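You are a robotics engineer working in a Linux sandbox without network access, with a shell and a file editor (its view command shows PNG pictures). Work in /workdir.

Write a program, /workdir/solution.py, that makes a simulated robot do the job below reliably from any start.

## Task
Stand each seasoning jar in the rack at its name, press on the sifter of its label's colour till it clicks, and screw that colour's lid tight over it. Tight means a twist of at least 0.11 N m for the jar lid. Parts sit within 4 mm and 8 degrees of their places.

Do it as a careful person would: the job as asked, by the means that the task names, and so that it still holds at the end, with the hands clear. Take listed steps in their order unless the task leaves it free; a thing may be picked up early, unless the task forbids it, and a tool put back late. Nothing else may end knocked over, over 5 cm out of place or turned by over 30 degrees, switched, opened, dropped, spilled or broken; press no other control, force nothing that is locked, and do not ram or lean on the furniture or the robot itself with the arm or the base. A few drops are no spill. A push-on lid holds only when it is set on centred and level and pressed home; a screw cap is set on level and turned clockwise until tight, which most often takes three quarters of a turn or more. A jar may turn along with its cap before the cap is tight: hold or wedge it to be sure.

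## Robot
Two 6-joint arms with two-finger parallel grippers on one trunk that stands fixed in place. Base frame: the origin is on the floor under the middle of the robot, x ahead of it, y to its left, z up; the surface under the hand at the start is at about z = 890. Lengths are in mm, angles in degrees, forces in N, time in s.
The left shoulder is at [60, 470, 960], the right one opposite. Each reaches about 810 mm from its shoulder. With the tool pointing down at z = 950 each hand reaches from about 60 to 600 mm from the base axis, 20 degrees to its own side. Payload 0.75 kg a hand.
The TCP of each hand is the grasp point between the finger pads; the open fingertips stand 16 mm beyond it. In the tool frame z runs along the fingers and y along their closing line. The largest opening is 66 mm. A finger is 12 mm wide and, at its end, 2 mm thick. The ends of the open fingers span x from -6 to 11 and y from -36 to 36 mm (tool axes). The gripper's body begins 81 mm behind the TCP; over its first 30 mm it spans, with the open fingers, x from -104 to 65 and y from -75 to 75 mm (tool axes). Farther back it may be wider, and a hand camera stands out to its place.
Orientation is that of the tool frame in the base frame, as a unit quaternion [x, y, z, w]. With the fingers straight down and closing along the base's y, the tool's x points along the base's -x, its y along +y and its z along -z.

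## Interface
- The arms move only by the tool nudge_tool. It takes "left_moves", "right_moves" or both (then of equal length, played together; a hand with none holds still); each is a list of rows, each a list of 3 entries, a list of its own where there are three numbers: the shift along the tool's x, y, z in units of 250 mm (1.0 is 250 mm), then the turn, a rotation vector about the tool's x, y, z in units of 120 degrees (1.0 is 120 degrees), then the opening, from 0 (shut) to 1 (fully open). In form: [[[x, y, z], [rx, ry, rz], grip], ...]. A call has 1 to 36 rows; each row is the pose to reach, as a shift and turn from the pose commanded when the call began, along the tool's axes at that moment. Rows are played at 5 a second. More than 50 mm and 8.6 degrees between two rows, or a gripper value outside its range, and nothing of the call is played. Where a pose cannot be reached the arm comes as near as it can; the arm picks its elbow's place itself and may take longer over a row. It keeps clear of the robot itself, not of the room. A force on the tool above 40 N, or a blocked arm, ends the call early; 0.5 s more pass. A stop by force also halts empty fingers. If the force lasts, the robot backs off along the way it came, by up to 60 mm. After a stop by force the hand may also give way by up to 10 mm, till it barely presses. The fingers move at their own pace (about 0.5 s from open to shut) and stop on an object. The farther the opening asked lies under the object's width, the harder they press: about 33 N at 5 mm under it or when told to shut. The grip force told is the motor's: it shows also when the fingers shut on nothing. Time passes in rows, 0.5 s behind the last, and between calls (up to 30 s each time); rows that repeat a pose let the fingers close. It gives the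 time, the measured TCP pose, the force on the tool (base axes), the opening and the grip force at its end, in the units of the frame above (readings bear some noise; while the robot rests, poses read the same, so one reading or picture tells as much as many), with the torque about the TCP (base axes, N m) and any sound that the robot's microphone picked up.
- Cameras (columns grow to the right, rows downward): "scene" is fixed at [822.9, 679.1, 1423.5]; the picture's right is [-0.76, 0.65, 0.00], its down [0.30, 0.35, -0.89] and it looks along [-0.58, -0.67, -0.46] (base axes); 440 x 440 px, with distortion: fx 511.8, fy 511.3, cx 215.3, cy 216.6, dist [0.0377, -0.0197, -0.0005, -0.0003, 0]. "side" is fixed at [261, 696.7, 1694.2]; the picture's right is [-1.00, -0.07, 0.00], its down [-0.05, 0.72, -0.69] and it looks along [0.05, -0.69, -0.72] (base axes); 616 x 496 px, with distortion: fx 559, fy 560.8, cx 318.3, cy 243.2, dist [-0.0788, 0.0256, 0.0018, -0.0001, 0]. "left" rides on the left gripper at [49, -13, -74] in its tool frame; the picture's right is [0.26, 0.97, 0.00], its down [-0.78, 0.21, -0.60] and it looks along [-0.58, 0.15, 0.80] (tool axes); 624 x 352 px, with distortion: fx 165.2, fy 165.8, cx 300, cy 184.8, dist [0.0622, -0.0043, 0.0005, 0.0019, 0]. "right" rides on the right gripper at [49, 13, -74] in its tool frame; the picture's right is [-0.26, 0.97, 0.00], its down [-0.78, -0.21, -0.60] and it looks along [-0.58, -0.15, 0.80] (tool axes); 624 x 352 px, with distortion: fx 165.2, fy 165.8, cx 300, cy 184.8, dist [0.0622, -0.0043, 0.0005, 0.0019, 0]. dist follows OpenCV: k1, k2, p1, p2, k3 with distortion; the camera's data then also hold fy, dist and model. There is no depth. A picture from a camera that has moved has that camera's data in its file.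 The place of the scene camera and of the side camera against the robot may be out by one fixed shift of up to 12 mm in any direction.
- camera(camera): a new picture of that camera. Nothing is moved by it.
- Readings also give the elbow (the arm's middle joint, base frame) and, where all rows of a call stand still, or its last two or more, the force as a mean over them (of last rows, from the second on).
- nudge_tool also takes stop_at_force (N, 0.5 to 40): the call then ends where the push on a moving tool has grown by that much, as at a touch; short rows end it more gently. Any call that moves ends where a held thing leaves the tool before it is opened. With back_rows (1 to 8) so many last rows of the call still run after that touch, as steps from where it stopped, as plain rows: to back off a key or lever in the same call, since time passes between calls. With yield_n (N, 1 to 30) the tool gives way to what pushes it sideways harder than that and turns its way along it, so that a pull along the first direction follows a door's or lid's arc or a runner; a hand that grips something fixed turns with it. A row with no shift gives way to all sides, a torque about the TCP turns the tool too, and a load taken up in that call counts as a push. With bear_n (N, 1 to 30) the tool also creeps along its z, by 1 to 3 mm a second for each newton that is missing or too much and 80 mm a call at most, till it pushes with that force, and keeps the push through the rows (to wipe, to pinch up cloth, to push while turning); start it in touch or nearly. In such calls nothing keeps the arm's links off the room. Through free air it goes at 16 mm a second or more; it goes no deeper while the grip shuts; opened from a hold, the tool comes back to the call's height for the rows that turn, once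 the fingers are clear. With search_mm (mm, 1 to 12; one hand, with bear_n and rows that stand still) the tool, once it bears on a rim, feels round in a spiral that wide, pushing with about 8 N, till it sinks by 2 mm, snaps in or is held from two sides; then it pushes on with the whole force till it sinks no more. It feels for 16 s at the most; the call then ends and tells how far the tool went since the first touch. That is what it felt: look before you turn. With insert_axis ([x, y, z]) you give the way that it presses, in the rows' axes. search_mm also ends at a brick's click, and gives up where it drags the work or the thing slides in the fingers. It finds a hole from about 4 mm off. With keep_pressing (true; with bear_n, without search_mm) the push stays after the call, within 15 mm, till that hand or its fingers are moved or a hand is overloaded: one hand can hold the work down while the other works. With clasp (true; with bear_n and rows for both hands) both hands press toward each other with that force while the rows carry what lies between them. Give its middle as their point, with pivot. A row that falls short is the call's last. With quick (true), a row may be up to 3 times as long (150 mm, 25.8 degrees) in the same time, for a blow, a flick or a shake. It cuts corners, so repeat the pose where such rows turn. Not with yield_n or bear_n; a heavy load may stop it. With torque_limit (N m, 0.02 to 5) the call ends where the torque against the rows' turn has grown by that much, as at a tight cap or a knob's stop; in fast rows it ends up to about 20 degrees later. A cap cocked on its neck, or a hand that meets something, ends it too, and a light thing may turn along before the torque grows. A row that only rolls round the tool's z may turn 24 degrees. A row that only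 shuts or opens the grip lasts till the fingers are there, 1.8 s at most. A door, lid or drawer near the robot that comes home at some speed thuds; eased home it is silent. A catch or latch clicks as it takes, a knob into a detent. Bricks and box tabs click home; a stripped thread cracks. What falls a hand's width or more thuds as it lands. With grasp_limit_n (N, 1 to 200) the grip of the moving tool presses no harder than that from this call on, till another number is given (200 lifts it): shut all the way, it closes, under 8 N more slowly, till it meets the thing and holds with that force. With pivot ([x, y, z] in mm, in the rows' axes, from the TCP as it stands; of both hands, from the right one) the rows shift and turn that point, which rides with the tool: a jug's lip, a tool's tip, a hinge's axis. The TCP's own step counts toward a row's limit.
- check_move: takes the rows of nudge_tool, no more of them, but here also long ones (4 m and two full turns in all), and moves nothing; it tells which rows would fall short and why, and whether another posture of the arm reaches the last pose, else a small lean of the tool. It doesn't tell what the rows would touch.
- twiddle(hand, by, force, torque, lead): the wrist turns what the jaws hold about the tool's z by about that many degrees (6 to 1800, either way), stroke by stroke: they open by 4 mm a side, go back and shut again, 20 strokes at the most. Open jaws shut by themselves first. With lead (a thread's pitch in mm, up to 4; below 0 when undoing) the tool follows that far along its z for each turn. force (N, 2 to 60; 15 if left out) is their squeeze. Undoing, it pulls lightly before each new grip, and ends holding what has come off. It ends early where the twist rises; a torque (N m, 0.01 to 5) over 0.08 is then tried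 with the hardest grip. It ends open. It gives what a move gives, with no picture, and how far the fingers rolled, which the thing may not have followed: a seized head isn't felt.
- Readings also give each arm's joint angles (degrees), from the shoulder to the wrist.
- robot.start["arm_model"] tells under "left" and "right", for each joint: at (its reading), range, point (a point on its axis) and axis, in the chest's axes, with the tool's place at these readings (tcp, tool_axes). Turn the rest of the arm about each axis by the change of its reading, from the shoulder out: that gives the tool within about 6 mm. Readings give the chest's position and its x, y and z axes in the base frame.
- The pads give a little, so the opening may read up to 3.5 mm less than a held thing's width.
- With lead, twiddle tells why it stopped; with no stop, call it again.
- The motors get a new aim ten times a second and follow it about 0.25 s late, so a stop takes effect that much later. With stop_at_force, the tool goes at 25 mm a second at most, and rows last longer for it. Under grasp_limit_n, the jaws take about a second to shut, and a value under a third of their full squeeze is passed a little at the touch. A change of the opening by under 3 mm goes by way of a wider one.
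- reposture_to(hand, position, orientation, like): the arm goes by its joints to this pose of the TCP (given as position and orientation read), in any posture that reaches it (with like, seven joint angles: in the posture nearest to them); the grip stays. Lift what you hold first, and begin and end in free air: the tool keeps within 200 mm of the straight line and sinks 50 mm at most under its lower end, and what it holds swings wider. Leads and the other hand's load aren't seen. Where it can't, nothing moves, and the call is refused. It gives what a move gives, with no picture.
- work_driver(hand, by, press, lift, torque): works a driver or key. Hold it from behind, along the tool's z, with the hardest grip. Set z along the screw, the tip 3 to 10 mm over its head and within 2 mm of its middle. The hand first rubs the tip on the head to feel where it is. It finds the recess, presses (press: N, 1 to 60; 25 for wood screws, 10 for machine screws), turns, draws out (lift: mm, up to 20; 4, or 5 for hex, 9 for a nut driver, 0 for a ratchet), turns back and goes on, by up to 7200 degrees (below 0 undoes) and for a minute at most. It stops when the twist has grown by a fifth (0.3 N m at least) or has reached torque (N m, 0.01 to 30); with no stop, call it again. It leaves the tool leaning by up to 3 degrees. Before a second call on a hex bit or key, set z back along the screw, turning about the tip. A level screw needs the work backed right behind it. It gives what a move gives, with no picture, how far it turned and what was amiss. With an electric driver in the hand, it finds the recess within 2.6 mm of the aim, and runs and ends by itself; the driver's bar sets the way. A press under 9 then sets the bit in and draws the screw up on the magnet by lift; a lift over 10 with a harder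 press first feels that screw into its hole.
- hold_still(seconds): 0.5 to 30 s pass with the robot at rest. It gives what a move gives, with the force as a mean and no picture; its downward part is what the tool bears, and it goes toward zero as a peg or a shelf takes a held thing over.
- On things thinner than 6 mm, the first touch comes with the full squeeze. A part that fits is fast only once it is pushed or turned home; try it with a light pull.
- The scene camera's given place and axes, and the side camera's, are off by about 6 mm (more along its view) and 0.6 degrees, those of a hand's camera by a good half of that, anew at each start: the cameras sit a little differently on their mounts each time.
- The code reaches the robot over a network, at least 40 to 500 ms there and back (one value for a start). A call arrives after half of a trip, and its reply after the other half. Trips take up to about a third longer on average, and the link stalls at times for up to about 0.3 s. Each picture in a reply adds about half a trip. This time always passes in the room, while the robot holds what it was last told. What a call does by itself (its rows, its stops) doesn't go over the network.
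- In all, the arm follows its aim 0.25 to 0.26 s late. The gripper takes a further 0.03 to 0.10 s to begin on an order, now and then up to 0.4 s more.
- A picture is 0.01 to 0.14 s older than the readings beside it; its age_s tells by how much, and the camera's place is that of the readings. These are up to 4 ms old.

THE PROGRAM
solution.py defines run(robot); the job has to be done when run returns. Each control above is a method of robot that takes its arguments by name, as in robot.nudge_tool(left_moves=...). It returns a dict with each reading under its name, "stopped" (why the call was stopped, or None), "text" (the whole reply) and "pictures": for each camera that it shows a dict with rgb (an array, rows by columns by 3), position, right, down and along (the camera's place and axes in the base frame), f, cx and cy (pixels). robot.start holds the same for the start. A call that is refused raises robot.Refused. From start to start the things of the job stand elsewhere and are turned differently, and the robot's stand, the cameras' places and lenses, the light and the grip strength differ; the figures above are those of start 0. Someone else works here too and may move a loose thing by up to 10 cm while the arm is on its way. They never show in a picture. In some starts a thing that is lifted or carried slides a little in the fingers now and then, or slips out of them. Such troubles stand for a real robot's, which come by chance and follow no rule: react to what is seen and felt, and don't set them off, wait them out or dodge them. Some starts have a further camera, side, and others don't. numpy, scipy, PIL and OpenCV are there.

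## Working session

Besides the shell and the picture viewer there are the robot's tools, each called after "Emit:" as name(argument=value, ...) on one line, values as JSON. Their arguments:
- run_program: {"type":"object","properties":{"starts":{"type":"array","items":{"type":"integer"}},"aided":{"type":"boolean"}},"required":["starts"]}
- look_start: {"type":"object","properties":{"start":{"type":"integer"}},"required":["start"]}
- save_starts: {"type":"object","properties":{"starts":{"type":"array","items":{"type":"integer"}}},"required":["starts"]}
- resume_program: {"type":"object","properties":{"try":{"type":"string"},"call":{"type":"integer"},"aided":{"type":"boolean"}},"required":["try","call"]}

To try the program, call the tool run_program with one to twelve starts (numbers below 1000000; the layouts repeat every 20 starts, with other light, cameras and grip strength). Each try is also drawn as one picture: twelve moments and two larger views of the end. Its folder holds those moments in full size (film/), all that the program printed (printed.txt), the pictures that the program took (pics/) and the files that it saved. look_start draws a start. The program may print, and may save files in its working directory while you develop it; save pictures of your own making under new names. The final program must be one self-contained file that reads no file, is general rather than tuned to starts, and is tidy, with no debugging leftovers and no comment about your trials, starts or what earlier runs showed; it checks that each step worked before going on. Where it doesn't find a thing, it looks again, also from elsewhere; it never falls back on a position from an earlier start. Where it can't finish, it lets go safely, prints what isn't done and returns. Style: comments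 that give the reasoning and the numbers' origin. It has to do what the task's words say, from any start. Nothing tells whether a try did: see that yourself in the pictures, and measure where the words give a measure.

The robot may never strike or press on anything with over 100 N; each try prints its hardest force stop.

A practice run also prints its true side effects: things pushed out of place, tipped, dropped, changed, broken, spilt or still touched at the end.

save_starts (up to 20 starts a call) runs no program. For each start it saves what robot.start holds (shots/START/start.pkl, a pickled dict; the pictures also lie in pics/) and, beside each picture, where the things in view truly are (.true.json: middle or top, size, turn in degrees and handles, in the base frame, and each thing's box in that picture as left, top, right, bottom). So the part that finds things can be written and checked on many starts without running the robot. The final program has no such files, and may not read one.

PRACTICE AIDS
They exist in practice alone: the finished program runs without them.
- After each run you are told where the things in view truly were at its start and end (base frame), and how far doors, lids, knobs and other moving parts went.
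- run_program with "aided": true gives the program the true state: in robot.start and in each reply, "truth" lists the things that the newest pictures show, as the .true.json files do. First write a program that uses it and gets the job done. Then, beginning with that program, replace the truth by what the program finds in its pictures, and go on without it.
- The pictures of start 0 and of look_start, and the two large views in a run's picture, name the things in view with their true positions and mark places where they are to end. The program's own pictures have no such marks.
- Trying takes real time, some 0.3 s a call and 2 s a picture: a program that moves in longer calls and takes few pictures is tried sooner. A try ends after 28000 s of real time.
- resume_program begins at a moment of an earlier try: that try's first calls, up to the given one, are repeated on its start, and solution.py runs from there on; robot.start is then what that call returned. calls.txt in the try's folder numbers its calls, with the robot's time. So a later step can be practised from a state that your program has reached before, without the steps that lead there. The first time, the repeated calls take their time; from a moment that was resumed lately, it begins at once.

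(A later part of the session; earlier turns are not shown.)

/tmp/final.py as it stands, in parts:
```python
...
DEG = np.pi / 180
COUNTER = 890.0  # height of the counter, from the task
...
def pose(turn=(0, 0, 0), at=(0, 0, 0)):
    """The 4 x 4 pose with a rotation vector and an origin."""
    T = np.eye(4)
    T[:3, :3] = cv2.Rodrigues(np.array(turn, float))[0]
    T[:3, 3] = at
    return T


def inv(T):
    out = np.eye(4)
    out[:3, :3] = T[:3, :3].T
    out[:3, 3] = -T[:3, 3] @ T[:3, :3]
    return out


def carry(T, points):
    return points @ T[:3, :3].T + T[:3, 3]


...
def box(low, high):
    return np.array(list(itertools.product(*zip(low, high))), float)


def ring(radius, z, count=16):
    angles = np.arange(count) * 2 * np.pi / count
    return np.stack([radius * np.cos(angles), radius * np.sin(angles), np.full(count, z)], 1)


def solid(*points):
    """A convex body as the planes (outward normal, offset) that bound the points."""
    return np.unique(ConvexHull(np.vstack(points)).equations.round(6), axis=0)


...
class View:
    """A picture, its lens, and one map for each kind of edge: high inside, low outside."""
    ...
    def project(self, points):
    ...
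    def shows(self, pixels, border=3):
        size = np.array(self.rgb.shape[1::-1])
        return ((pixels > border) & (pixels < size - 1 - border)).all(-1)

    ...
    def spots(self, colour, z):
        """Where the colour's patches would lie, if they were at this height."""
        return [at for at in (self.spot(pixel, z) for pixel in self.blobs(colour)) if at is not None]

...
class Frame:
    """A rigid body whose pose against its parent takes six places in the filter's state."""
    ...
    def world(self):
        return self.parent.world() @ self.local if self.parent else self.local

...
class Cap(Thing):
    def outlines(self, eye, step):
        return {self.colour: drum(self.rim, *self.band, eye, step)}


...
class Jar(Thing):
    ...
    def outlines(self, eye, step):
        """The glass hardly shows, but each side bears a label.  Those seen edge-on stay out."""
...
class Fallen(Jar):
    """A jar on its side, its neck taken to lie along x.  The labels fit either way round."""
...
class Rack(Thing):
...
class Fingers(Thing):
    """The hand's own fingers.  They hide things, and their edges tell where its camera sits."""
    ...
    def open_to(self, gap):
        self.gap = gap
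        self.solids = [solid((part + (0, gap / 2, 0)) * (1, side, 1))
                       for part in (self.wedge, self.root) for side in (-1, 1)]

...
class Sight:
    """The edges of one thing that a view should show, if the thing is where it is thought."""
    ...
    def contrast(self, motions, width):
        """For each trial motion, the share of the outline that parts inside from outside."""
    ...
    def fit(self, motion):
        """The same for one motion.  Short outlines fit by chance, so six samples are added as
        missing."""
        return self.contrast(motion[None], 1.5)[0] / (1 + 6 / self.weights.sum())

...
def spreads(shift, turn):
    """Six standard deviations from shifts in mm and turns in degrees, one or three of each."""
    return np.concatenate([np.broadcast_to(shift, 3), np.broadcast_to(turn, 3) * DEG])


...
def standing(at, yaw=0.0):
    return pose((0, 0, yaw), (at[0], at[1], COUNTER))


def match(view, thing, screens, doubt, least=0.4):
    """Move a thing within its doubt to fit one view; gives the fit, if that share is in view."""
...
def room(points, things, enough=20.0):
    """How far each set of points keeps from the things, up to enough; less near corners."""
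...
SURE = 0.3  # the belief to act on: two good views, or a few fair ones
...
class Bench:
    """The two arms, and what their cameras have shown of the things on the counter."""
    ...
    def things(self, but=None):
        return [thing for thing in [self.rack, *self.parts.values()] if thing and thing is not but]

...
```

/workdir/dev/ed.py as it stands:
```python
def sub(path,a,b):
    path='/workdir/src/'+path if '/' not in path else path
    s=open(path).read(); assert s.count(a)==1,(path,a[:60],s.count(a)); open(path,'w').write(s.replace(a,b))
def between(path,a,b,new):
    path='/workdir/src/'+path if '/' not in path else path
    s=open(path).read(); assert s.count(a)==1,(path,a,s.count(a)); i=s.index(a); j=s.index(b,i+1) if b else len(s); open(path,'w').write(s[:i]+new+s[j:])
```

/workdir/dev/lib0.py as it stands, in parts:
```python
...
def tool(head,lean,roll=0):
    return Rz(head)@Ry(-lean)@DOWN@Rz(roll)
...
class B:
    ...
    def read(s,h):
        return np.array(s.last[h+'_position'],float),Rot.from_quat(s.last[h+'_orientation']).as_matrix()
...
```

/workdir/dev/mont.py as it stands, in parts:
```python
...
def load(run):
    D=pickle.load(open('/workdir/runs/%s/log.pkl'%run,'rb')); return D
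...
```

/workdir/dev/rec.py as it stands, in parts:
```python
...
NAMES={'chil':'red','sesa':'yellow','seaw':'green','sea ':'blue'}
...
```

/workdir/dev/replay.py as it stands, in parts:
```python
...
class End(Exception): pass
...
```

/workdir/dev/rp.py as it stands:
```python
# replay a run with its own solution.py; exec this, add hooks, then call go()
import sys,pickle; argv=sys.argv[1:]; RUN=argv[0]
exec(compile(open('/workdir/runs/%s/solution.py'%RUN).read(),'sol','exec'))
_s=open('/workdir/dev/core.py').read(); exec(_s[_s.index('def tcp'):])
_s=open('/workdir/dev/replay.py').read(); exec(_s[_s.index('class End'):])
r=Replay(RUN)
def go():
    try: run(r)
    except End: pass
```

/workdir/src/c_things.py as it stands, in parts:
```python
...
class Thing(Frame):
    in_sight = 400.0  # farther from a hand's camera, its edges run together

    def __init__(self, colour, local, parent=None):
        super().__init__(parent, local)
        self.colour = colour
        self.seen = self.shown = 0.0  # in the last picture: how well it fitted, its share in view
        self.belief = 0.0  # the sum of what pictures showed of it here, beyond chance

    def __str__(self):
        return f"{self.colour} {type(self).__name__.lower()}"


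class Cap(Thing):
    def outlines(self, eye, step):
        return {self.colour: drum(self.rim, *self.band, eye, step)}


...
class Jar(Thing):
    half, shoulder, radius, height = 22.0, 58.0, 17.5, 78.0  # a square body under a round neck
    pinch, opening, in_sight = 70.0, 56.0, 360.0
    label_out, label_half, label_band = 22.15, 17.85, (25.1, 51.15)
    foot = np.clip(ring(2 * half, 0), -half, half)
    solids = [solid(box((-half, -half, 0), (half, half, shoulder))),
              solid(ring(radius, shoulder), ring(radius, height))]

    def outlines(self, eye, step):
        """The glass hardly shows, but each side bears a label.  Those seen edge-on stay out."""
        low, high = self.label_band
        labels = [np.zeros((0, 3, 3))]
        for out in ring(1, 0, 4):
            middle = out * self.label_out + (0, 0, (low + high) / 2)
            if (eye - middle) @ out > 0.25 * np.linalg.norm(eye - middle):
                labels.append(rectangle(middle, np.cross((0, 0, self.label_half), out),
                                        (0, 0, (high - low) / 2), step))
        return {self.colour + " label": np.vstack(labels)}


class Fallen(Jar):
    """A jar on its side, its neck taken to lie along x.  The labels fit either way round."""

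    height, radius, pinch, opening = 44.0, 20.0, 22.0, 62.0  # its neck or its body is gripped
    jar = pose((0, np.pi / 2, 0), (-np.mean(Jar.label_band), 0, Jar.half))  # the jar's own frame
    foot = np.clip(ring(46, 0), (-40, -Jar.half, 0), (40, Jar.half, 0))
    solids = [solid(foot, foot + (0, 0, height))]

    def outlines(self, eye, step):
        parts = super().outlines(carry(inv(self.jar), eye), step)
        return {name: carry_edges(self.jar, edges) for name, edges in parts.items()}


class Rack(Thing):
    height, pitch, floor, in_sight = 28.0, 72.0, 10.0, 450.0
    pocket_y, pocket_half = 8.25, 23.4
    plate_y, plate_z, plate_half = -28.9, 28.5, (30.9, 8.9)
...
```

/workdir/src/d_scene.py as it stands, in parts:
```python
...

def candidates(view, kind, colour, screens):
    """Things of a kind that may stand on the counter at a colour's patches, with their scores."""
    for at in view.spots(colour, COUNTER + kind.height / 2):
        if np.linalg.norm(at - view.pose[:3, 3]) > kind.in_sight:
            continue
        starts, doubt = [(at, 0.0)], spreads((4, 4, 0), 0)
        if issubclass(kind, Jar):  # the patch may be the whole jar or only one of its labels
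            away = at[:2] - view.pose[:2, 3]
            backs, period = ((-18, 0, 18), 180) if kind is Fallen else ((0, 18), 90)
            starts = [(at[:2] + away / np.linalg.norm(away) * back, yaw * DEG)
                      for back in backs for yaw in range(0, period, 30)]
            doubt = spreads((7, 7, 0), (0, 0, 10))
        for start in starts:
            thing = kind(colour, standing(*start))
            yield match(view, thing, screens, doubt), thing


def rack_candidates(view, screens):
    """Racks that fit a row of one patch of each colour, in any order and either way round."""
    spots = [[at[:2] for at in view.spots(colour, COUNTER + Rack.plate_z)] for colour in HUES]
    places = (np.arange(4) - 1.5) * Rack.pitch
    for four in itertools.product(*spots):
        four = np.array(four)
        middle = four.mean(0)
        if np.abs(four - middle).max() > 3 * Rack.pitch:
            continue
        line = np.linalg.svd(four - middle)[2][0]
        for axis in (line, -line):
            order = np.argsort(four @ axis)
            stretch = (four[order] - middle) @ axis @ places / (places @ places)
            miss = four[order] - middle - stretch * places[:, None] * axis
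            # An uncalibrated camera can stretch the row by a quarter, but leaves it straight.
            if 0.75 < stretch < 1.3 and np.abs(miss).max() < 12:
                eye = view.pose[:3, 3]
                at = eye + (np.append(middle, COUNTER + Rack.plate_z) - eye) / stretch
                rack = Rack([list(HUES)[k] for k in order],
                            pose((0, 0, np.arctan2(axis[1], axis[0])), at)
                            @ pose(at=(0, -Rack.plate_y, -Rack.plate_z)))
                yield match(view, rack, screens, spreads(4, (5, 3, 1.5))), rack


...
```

View /tmp/lean.png

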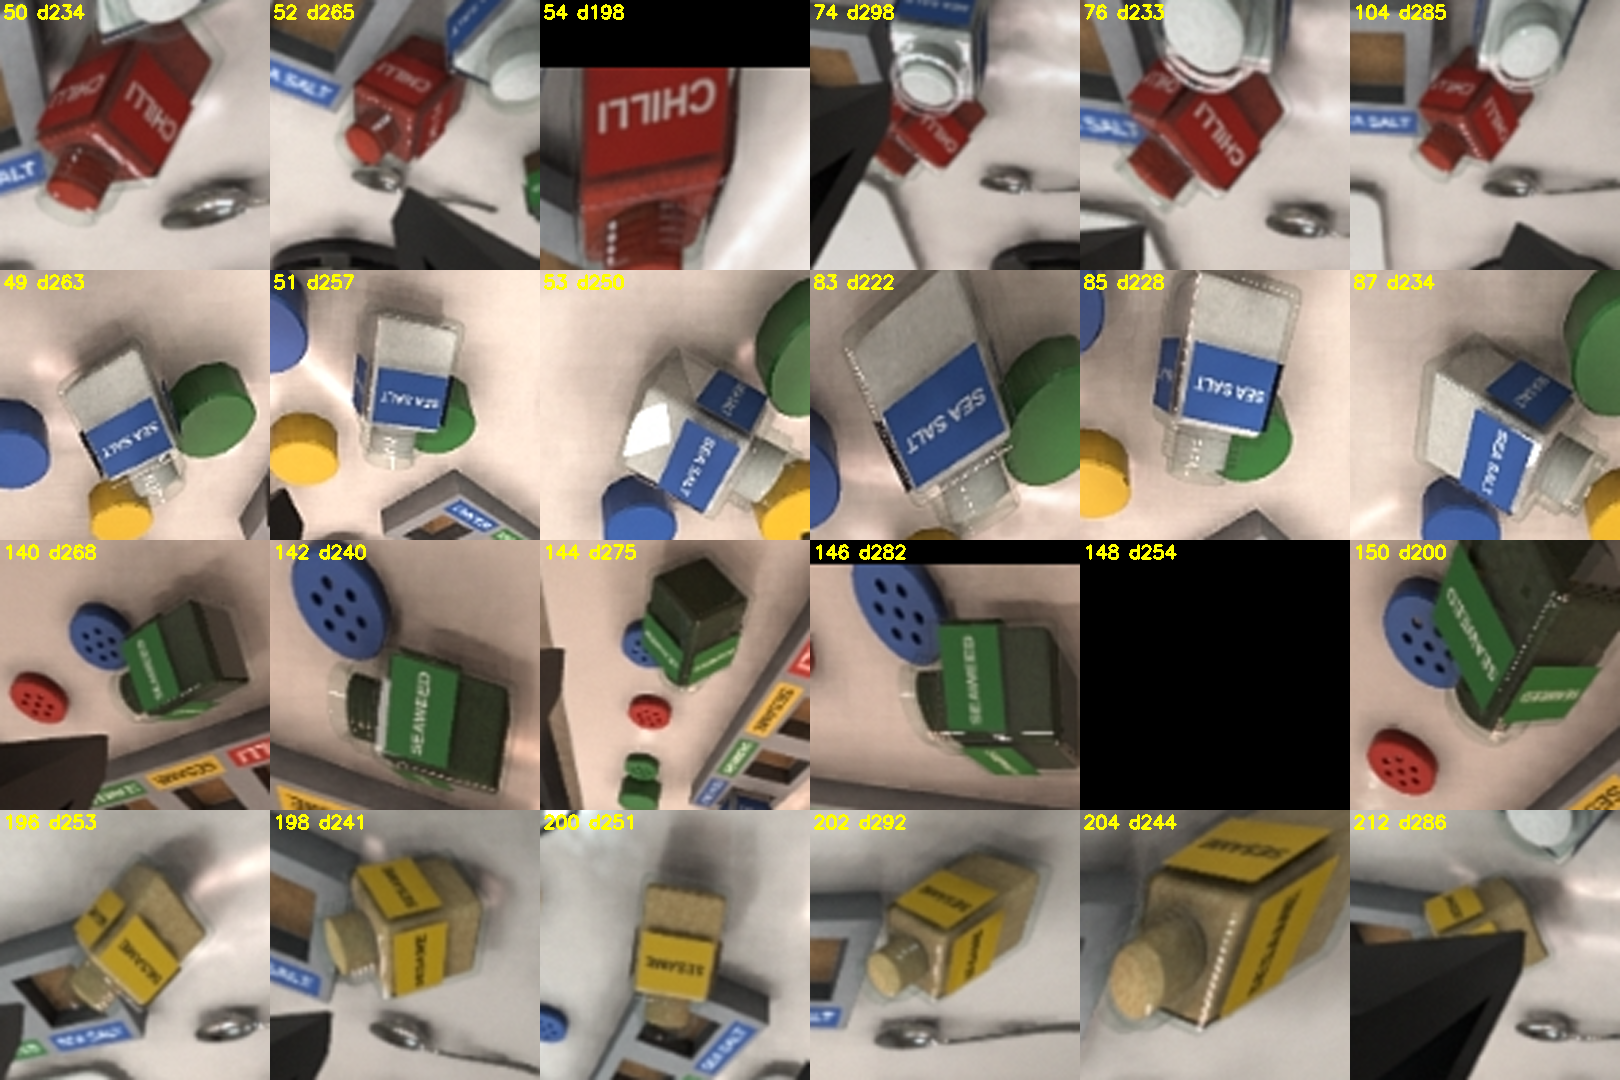

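```bash
cd /workdir && cat dev/ed.py; python3 - <<'EOF'
import glob,re,numpy as np
E=[]
for f in glob.glob('/workdir/runs/01[78]*/trace.txt'):
    L=open(f).read().split('\n')
    for a,b in zip(L,L[1:]):
        if ' settle ' in a and ' shut ' in b: E.append((float(a.split()[2]),f[14:26],a))
E.sort(reverse=True); print(len(E),E[:8])
EOF
cat > /tmp/e7.py <<'EOF'
exec(open('/workdir/dev/ed.py').read())
# things
sub('c_things','''    in_sight = 400.0  # farther from a hand's camera, its edges run together
''','''    in_sight = 400.0  # farther from a hand's camera, its edges run together
    play = np.array([1, 1, 0, 0, 0, 0])  # the shifts and turns that the counter leaves it
    core = np.array([(0, 0, 5.0)])  # a point deep inside it
''')
sub('c_things','''    pinch, opening, in_sight = 70.0, 56.0, 360.0
''','''    pinch, opening, in_sight = 70.0, 56.0, 360.0
    play = np.array([1, 1, 0, 0, 0, 1])
''')
between('c_things','class Fallen(Jar):','    def outlines(self, eye, step):\n        parts = super()','''class Fallen(Jar):
    """A jar that lies or leans, its neck taken to point along x; the labels fit either way."""

    height, radius, pinch, opening = 44.0, 20.0, 22.0, 62.0  # its neck or its body is gripped
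    play, core = np.full(6, 2), np.array([(0, 0, Jar.half)])
    jar = pose((0, np.pi / 2, 0), (-np.mean(Jar.label_band), 0, Jar.half))  # the jar's own frame
    foot = np.clip(ring(46, 0), (-40, -Jar.half, 0), (40, Jar.half, 0))
    solids = [solid(foot, foot + (0, 0, height))]

    def alike(self):
        """The eight poses that show the same labels."""
        middle = pose(at=self.core[0])
        return [self.local @ middle @ pose((0, 0, end * np.pi)) @ pose((side * np.pi / 2, 0, 0))
                @ inv(middle) for end in range(2) for side in range(4)]

''')
between('d_scene','def candidates(view, kind','def rack_candidates','''def patches(view, kind, colour):
    """Where things of a kind would be on the counter, at a colour's patches within sight."""
    return [at for at in view.spots(colour, COUNTER + kind.height / 2)
            if np.linalg.norm(at - view.pose[:3, 3]) < kind.in_sight]


def candidates(view, kind, colour, screens):
    """Things of a kind that may stand at a colour's patches, with their scores."""
    for at in patches(view, kind, colour):
        starts, doubt = [(at, 0.0)], spreads((4, 4, 0), 0)
        if kind is Jar:  # the patch may be the whole jar or only one of its labels
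            away = at[:2] - view.pose[:2, 3]
            starts = [(at[:2] + away / np.linalg.norm(away) * back, yaw * DEG)
                      for back in (0, 18) for yaw in (0, 30, 60)]
            doubt = spreads((7, 7, 0), (0, 0, 10))
        for start in starts:
            thing = kind(colour, standing(*start))
            yield match(view, thing, screens, doubt), thing


def fallen_candidates(view, colour, screens):
    """The same for a jar in any attitude: each is slid over the patch, and the best are fitted."""
    slides = np.pad(list(itertools.product(range(-24, 25, 4), repeat=2)), ((0, 0), (0, 4)))
    corners = box((-38, -Jar.half, -Jar.half), (20, Jar.half, Jar.half))  # round the labels' middle
    for at in patches(view, Jar, colour):
        if room(at[None], [thing for thing in screens if thing.colour == colour], 40) < 25:
            continue
        tries = []
        for yaw, pitch, roll in itertools.product(range(0, 360, 30), (0, 33, 66), (-30, 0, 30)):
            T = pose(Rotation.from_euler("ZYX", (yaw, -pitch, roll), degrees=True).as_rotvec())
            T = pose(at=(*at[:2], COUNTER - carry(T, corners)[:, 2].min())) @ T
            jar = Fallen(colour, T @ pose(at=-Fallen.core[0]))
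            sight = Sight(view, jar, screens)
            if sight.share > 0.4:
                scores = sight.contrast(slides, 3) / (1 + 6 / sight.weights.sum())
                jar.local[:3, 3] += slides[scores.argmax(), :3]
                tries.append((scores.max(), jar))
        for _, jar in sorted(tries, key=lambda fit: -fit[0])[:8]:
            yield match(view, jar, screens, spreads(5, 10)), jar


''')
EOF
python3 /tmp/e7.py && cat > dev/fv.py <<'EOF'
# collects the views after a topple, with the filter's things, for offline search
exec(open('/workdir/dev/rp.py').read())
out=[]
_d=Bench.discover
def disc(s,a,v):
    if s.ground:
        for t in r.last_truth:
            if t['name'].endswith(' jar') and t.get('tilt',0)>10 and t['centre'][2]>800 and not a.load and np.linalg.norm(v.pose[:3,3]-t['centre'])<330:
                c=NAMES[t['name'][:4]]; k=s.parts.get((Jar,c))
                if sum(o['colour']==c for o in out)<14:
                    sure=[(type(x).__name__,x.colour,x.world(),getattr(x,'places',None)) for x in s.things() if (x.belief>=SURE or x.parent) and x is not k]
                    out.append(dict(n=len(r.log),colour=c,truth=t,pose=v.pose.copy(),sure=sure,tool=a.tool.world(),gap=a.fingers.gap,side=a.side))
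    _d(s,a,v)
    if len(r.log)>int(argv[1]): raise End()
Bench.discover=disc
go(); pickle.dump(out,open('/tmp/fv_%s.pkl'%RUN,'wb')); print(RUN,len(out))
EOF
export OMP_NUM_THREADS=1 OPENBLAS_NUM_THREADS=1
(for a in "019_start148 260" "019_start146 240" "019_start145 240"; do python3 dev/fv.py $a | tail -1; done) & (for a in "019_start150 100" "019_start147 180" "019_start149 170" "017_start128 100"; do python3 dev/fv.py $a | tail -1; done); wait
```

```text
def sub(path,a,b):
    path='/workdir/src/'+path if '/' not in path else path
    s=open(path).read(); assert s.count(a)==1,(path,a[:60],s.count(a)); open(path,'w').write(s.replace(a,b))
def between(path,a,b,new):
    path='/workdir/src/'+path if '/' not in path else path
    s=open(path).read(); assert s.count(a)==1,(path,a,s.count(a)); i=s.index(a); j=s.index(b,i+1) if b else len(s); open(path,'w').write(s[:i]+new+s[j:])
645 [(1.9, '017_start131', '512 settle 1.9 stretch 547'), (1.7, '017_start139', '380 settle 1.7 stretch 476'), (1.6, '018_start128', '568 settle 1.6 stretch 567'), (1.5, '018_start129', '332 settle 1.5 stretch 557'), (1.4, '017_start140', '350 settle 1.4 stretch 548'), (1.3, '017_start139', '350 settle 1.3 stretch 371'), (1.3, '017_start136', '279 settle 1.3 stretch 525'), (1.3, '017_start131', '415 settle 1.3 stretch 506')]Traceback (most recent call last):
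  File "/tmp/e7.py", line 3, in <module>
    sub('c_things','''    in_sight = 400.0  # farther from a hand's camera, its edges run together
    ~~~^^^^^^^^^^^^^^^^^^^^^^^^^^^^^^^^^^^^^^^^^^^^^^^^^^^^^^^^^^^^^^^^^^^^^^^^^^^^^^^^^^^^^^^^^^^
    ''','''    in_sight = 400.0  # farther from a hand's camera, its edges run together
    ^^^^^^^^^^^^^^^^^^^^^^^^^^^^^^^^^^^^^^^^^^^^^^^^^^^^^^^^^^^^^^^^^^^^^^^^^^^^^^^^^^^
        play = np.array([1, 1, 0, 0, 0, 0])  # the shifts and turns that the counter leaves it
        ^^^^^^^^^^^^^^^^^^^^^^^^^^^^^^^^^^^^^^^^^^^^^^^^^^^^^^^^^^^^^^^^^^^^^^^^^^^^^^^^^^^^^^
        core = np.array([(0, 0, 5.0)])  # a point deep inside it
        ^^^^^^^^^^^^^^^^^^^^^^^^^^^^^^^^^^^^^^^^^^^^^^^^^^^^^^^^
    ''')
    ^^^^
  File "<string>", line 3, in sub
FileNotFoundError: [Errno 2] No such file or directory: '/workdir/src/c_things'
python3.13: can't open file '/workdir/dev/fv.py': [Errno 2] No such file or directory
python3.13: can't open file '/workdir/dev/fv.py': [Errno 2] No such file or directory
python3.13: can't open file '/workdir/dev/fv.py': [Errno 2] No such file or directory
python3.13: can't open file '/workdir/dev/fv.py': [Errno 2] No such file or directory
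python3.13: can't open file '/workdir/dev/fv.py': [Errno 2] No such file or directory
python3.13: can't open file '/workdir/dev/fv.py': [Errno 2] No such file or directory
python3.13: can't open file '/workdir/dev/fv.py': [Errno 2] No such file or directory
```

```bash
cd /workdir && sed -i "s#'/workdir/src/'+path if#'/workdir/src/'+path.removesuffix('.py')+'.py' if#" dev/ed.py && python3 /tmp/e7.py; cat > dev/fv.py <<'EOF'
# collects the views after a topple, with the filter's things, for offline search
exec(open('/workdir/dev/rp.py').read())
out=[]
_d=Bench.discover
def disc(s,a,v):
    if s.ground:
        for t in r.last_truth:
            if t['name'].endswith(' jar') and t.get('tilt',0)>10 and t['centre'][2]>800 and not a.load and np.linalg.norm(v.pose[:3,3]-t['centre'])<330:
                c=NAMES[t['name'][:4]]; k=s.parts.get((Jar,c))
                if sum(o['colour']==c for o in out)<12:
                    sure=[(type(x).__name__,x.colour,x.world(),getattr(x,'places',None)) for x in s.things() if (x.belief>=SURE or x.parent) and x is not k]
                    out.append(dict(n=len(r.log),colour=c,truth=t,pose=v.pose.copy(),sure=sure,tool=a.tool.world(),gap=a.fingers.gap,side=a.side))
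    _d(s,a,v)
    if len(r.log)>int(argv[1]): raise End()
Bench.discover=disc
go(); pickle.dump(out,open('/tmp/fv_%s.pkl'%RUN,'wb')); print(RUN,len(out))
EOF
export OMP_NUM_THREADS=1 OPENBLAS_NUM_THREADS=1
(for a in "019_start148 260" "019_start146 240" "019_start145 240"; do python3 dev/fv.py $a | tail -1; done) & (for a in "019_start150 100" "019_start147 180" "019_start149 170" "017_start128 100"; do python3 dev/fv.py $a | tail -1; done); wait
```

```text
019_start150 12
019_start148 33
019_start147 17
019_start149 11
017_start128 7
019_start146 12
019_start145 20
```

```bash
cd /workdir && cat > dev/fs.py <<'EOF'
exec(open('/workdir/dev/core.py').read())
ims=[]; ok=n=0
for f in sorted(glob.glob('/tmp/fv_*.pkl'))[int(sys.argv[1])::2]:
    run=f[8:-4]; D=pickle.load(open('/workdir/runs/%s/log.pkl'%run,'rb'))
    for o in pickle.load(open(f,'rb')):
        p=D['log'][o['n']-1][2]['pictures'][o['side']]; p=dict(p,rgb=cv2.imdecode(p['png'],1)); v=View(p); v.pose=o['pose']
        S=[Rack(pl,T) if k=='Rack' else globals()[k](c,T) for k,c,T,pl in o['sure']]
        F=Fingers(Frame(None,o['tool'])); F.open_to(o['gap']); S.append(F)
        t=o['truth']; u=v.project(np.array([t['centre']]))[0]
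        if not v.shows(u,10): continue
        t0=time.process_time(); fits=sorted(fallen_candidates(v,o['colour'],S),key=lambda f:-f[0]); dt=time.process_time()-t0
        def say(f):
            W=f[1].world(); e=carry(W,Fallen.core[0])-t['centre']
            return '%.2f e%s tilt%.0f'%(f[0],e.round().astype(int),np.arccos(abs(W[2,0]))/DEG)
        good=bool(fits) and fits[0][0]>.6; n+=1
        right=good and np.linalg.norm(carry(fits[0][1].world(),Fallen.core[0])-t['centre'])<16 and abs(np.arccos(abs(fits[0][1].world()[2,0]))/DEG-min(t['tilt'],180-t['tilt']))<12
        ok+=right
        print(run[-3:],o['n'],o['colour'][0],'t',t['tilt'],'d%d'%np.linalg.norm(v.pose[:3,3]-t['centre']),'%.1fs'%dt,'OK ' if right else 'WRONG' if good else '-- ',' | '.join(say(f) for f in fits[:2]))
print(ok,n)
EOF
export OMP_NUM_THREADS=1 OPENBLAS_NUM_THREADS=1; python3 dev/fs.py 0 > /tmp/a.txt & python3 dev/fs.py 1 > /tmp/b.txt; wait; cat /tmp/a.txt /tmp/b.txt | cut -c1-66
```

```text
128 54 r t 90 d266 1.2s OK  0.79 e[-7  8  6] tilt89 | 0.79 e[-4  8
128 56 r t 90 d291 0.4s OK  0.67 e[-7  9  4] tilt84 | 0.66 e[-7  7
128 58 r t 90 d233 1.8s OK  0.82 e[-4  8  4] tilt90 | 0.82 e[-2  7
128 74 r t 90 d273 0.4s --  0.57 e[-17   0  25] tilt58 | 0.57 e[-5
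128 94 r t 90 d265 0.7s OK  0.79 e[-1  7 -1] tilt90 | 0.79 e[-1  7
128 96 r t 90 d289 0.4s WRONG 0.65 e[10 19 28] tilt28 | 0.65 e[-3 
128 98 r t 90 d230 1.7s OK  0.81 e[-3  8  3] tilt90 | 0.81 e[-2  7
146 197 y t 56 d261 1.1s OK  0.87 e[-6  5  6] tilt57 | 0.82 e[0 5 
146 199 y t 56 d247 1.8s OK  0.90 e[-3  1  1] tilt56 | 0.90 e[-2  
146 201 y t 56 d259 0.7s OK  0.84 e[1 7 9] tilt51 | 0.84 e[-5  0 1
146 203 y t 56 d298 1.8s OK  0.84 e[ 1  4 -4] tilt57 | 0.84 e[-1  
146 205 y t 56 d250 3.6s OK  0.88 e[-2  3 -2] tilt56 | 0.88 e[-3  
146 209 y t 56 d320 1.0s WRONG 0.71 e[-119  -30  -12] tilt84 | 0.7
146 211 y t 56 d324 1.0s OK  0.84 e[-4  0  1] tilt56 | 0.83 e[-2  
146 213 y t 56 d292 1.3s OK  0.65 e[-10   5   1] tilt65 | 0.65 e[-
146 215 y t 56 d250 1.7s WRONG 0.85 e[4 1 9] tilt40 | 0.85 e[-2  2
146 217 y t 56 d233 1.3s OK  0.84 e[0 2 3] tilt54 | 0.84 e[0 2 2] 
146 219 y t 56 d236 2.0s OK  0.89 e[  3   3 -10] tilt59 | 0.89 e[-
148 51 r t 38 d239 0.8s OK  0.75 e[-8  6  4] tilt35 | 0.62 e[-4  8
148 53 r t 38 d269 0.7s WRONG 0.65 e[  28 -253    7] tilt23 | 0.62
148 55 r t 38 d201 0.8s OK  0.79 e[-4  5  8] tilt27 | 0.78 e[-4  5
148 59 r t 38 d313 1.1s WRONG 0.69 e[  16 -267   17] tilt33 | 0.67
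148 65 r t 38 d309 0.8s OK  0.69 e[-7  4  3] tilt34 | 0.68 e[-2  6
148 75 r t 38 d304 0.7s WRONG 0.65 e[-7 20  4] tilt59 | 0.65 e[-5 
148 77 r t 38 d240 0.4s OK  0.69 e[-9 10  4] tilt48 | 0.67 e[ 11  
148 97 r t 38 d305 0.8s OK  0.71 e[-4  6 -1] tilt36 | 0.68 e[-128 
148 105 r t 38 d290 0.7s WRONG 0.62 e[-119 -167    5] tilt22 | 0.5
148 206 y t 90 d280 1.2s OK  0.83 e[-6  7  0] tilt89 | 0.83 e[-6  
148 208 y t 90 d280 0.3s OK  0.80 e[-7  5  2] tilt90 | 0.80 e[-7  
148 210 y t 90 d262 1.0s OK  0.89 e[-6  7  0] tilt90 | 0.89 e[-6  
148 214 y t 90 d187 0.5s OK  0.88 e[-7  6  1] tilt90 | 0.88 e[-7  
148 217 y t 90 d138 1.9s OK  0.90 e[-4  8 -2] tilt88 | 0.90 e[-4  
148 229 y t 90 d280 0.7s OK  0.82 e[ 0  4 -1] tilt89 | 0.82 e[ 0  
148 229 g t 90 d229 0.5s OK  0.85 e[0 3 0] tilt90 | 0.85 e[ 1  3 -
148 231 y t 90 d311 0.6s OK  0.77 e[-6  5  7] tilt79 | 0.77 e[-1  
148 231 g t 90 d229 2.0s OK  0.85 e[-2  3  3] tilt88 | 0.85 e[-2  
148 233 y t 90 d239 2.7s OK  0.91 e[-2  4 -1] tilt89 | 0.91 e[-2  
148 233 g t 90 d243 2.5s OK  0.90 e[1 6 5] tilt87 | 0.90 e[1 2 0] 
148 235 g t 90 d317 1.6s OK  0.85 e[ 2  4 -1] tilt87 | 0.84 e[ 4  
148 237 y t 90 d239 0.9s WRONG 0.68 e[-24 -15   7] tilt86 | 0.67 e
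148 237 g t 90 d152 0.5s OK  0.89 e[-2  4  2] tilt89 | 0.88 e[ 1  
148 240 y t 90 d199 0.9s WRONG 0.75 e[-27 -18   3] tilt84 | 0.66 e
148 240 g t 90 d102 0.7s OK  0.92 e[ 1  3 -1] tilt89 | 0.92 e[ 1  
148 253 y t 90 d194 0.5s OK  0.85 e[-1  4  0] tilt90 | 0.85 e[-1  
148 253 g t 90 d131 2.6s OK  0.90 e[-1  4  0] tilt90 | 0.90 e[-1  
148 255 y t 90 d165 0.6s OK  0.89 e[-2  3  1] tilt90 | 0.89 e[-2  
148 255 g t 90 d145 1.7s OK  0.90 e[-1  4  2] tilt88 | 0.90 e[-1  
148 258 g t 90 d109 3.1s OK  0.92 e[-1  4  0] tilt89 | 0.92 e[-1  
150 50 b t 59 d257 0.9s WRONG 0.83 e[ 1  2 11] tilt32 | 0.83 e[1 6
150 52 b t 59 d249 0.8s OK  0.84 e[-7  3  1] tilt58 | 0.84 e[-14  
150 54 b t 59 d244 2.3s OK  0.91 e[-9  2  5] tilt59 | 0.90 e[-9  2
150 74 b t 59 d328 1.1s OK  0.79 e[-2 -2 -6] tilt61 | 0.79 e[-6  2
150 76 b t 59 d289 0.8s OK  0.84 e[-5  2  0] tilt59 | 0.84 e[-4 -1
150 82 b t 59 d320 0.9s OK  0.75 e[ 4  6 -4] tilt60 | 0.73 e[18 -1
150 84 b t 59 d212 1.0s WRONG 0.87 e[ 1  6 13] tilt40 | 0.86 e[2 1
150 86 b t 59 d216 1.1s OK  0.85 e[0 7 0] tilt57 | 0.85 e[-3 10 -2
150 88 b t 59 d225 0.8s OK  0.91 e[-1  8  0] tilt59 | 0.91 e[-2  8
150 90 b t 59 d276 1.2s OK  0.83 e[-2  2 11] tilt52 | 0.82 e[5 3 3
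150 92 b t 59 d229 0.9s WRONG 0.85 e[ 3  9 11] tilt34 | 0.85 e[1 3
46 59
145 70 b t 90 d265 1.1s OK  0.86 e[-1 -4 -2] tilt89 | 0.85 e[-3 -6
145 72 b t 90 d280 0.7s OK  0.80 e[ 0 -4  0] tilt88 | 0.80 e[-1 -4
145 74 b t 90 d241 1.3s OK  0.91 e[-1 -6 -2] tilt89 | 0.91 e[-2 -6
145 80 b t 90 d149 1.0s OK  0.88 e[-2 -4 -1] tilt87 | 0.88 e[-2 -5
145 83 b t 90 d100 1.7s OK  0.91 e[-3 -6  1] tilt90 | 0.91 e[-3 -6
145 96 b t 90 d122 1.6s OK  0.91 e[-3 -6  0] tilt90 | 0.91 e[-4 -7
145 99 b t 90 d138 1.0s OK  0.90 e[-3 -6  0] tilt89 | 0.90 e[-3 -6
145 103 b t 90 d116 2.7s OK  0.91 e[-3 -7 -1] tilt89 | 0.91 e[-3 -
145 181 g t 90 d232 1.3s OK  0.87 e[-6  0  7] tilt86 | 0.87 e[ 1 -
145 183 g t 90 d223 1.2s WRONG 0.85 e[10  1 25] tilt45 | 0.85 e[ 0
145 185 g t 90 d254 0.8s OK  0.84 e[ 1 -2  2] tilt88 | 0.84 e[ 1 -
145 187 g t 90 d283 0.8s OK  0.83 e[ 0 -4  2] tilt89 | 0.83 e[12 -
145 189 g t 90 d157 1.0s OK  0.89 e[-1 -8  5] tilt87 | 0.89 e[ 0 -
145 192 g t 90 d103 0.7s OK  0.92 e[ 1 -3  0] tilt90 | 0.92 e[ 1 -
145 205 g t 90 d129 0.6s OK  0.91 e[-1 -4 -1] tilt88 | 0.91 e[ 0 -
145 207 g t 90 d152 0.5s OK  0.89 e[ 0 -4  2] tilt90 | 0.89 e[ 0 -
145 210 g t 90 d113 0.7s OK  0.92 e[ 0 -5  0] tilt90 | 0.92 e[ 0 -
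145 225 g t 90 d140 1.8s OK  0.90 e[-2 -3  0] tilt90 | 0.90 e[-2 -
145 229 g t 90 d137 2.6s OK  0.91 e[-2 -4  2] tilt89 | 0.91 e[-3 -
145 233 g t 90 d113 5.0s OK  0.92 e[-2 -3  0] tilt89 | 0.92 e[-2 -
147 55 b t 90 d242 1.3s OK  0.91 e[2 0 0] tilt90 | 0.91 e[2 0 1] t
147 57 b t 90 d262 1.1s OK  0.90 e[ 2 -2  3] tilt90 | 0.90 e[ 1 -2
147 59 b t 90 d224 1.7s OK  0.86 e[2 1 1] tilt90 | 0.86 e[1 2 2] t
147 65 b t 90 d149 1.1s OK  0.89 e[ 4  1 -1] tilt89 | 0.89 e[ 4  0
147 68 b t 90 d99 1.4s OK  0.92 e[3 2 0] tilt89 | 0.92 e[ 4  1 -1]
147 83 b t 90 d127 0.6s OK  0.91 e[3 1 0] tilt89 | 0.91 e[3 2 0] t
147 86 b t 90 d144 0.7s OK  0.90 e[3 3 0] tilt90 | 0.90 e[4 3 0] t
147 89 b t 90 d110 1.6s OK  0.92 e[ 4  2 -1] tilt89 | 0.92 e[ 4  2
147 141 g t 90 d279 1.1s WRONG 0.83 e[-18 -12   9] tilt32 | 0.82 e
147 143 g t 90 d250 2.8s OK  0.85 e[-6  6  1] tilt89 | 0.85 e[0 6 
147 145 g t 90 d285 1.1s OK  0.84 e[ 2 -1 -3] tilt89 | 0.84 e[ 1  
147 147 g t 90 d292 0.8s OK  0.87 e[ 3  2 -3] tilt89 | 0.86 e[ 4  
147 151 g t 90 d210 2.1s OK  0.92 e[ 2  4 -1] tilt89 | 0.92 e[ 2  
147 153 g t 90 d292 0.2s --  0.51 e[34 -6 23] tilt29 | 0.20 e[ 38 
147 168 g t 90 d306 1.0s WRONG 0.78 e[  28 -150   24] tilt56 | 0.7
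147 181 g t 90 d274 1.3s WRONG 0.83 e[-18 -13   7] tilt31 | 0.83 e
149 74 b t 90 d235 1.3s OK  0.91 e[ 2 -1 -3] tilt90 | 0.90 e[ 0 -2
149 76 b t 90 d253 0.9s OK  0.90 e[ 0 -4  2] tilt89 | 0.90 e[ 0 -4
149 78 b t 90 d218 1.4s OK  0.86 e[1 1 3] tilt89 | 0.86 e[-2  1  5
149 84 b t 90 d138 0.7s OK  0.91 e[5 1 3] tilt85 | 0.90 e[ 0 -1  1
149 87 b t 90 d100 1.1s OK  0.92 e[ 1 -3  0] tilt88 | 0.92 e[-1 -3
149 147 g t 90 d230 2.0s OK  0.89 e[-6 -1  3] tilt90 | 0.85 e[-7 -
149 149 g t 90 d252 0.9s OK  0.91 e[-6 -2  2] tilt89 | 0.91 e[-7 -
149 151 g t 90 d217 0.5s OK  0.86 e[-4  0  2] tilt89 | 0.86 e[-4  
149 153 g t 90 d317 1.8s OK  0.88 e[-5 -1  0] tilt89 | 0.88 e[-5 -
149 156 g t 90 d137 0.6s OK  0.90 e[-5 -2  0] tilt88 | 0.90 e[-5 -
149 159 g t 90 d106 1.6s OK  0.92 e[-5 -2  0] tilt90 | 0.92 e[-5 -
42 47
```

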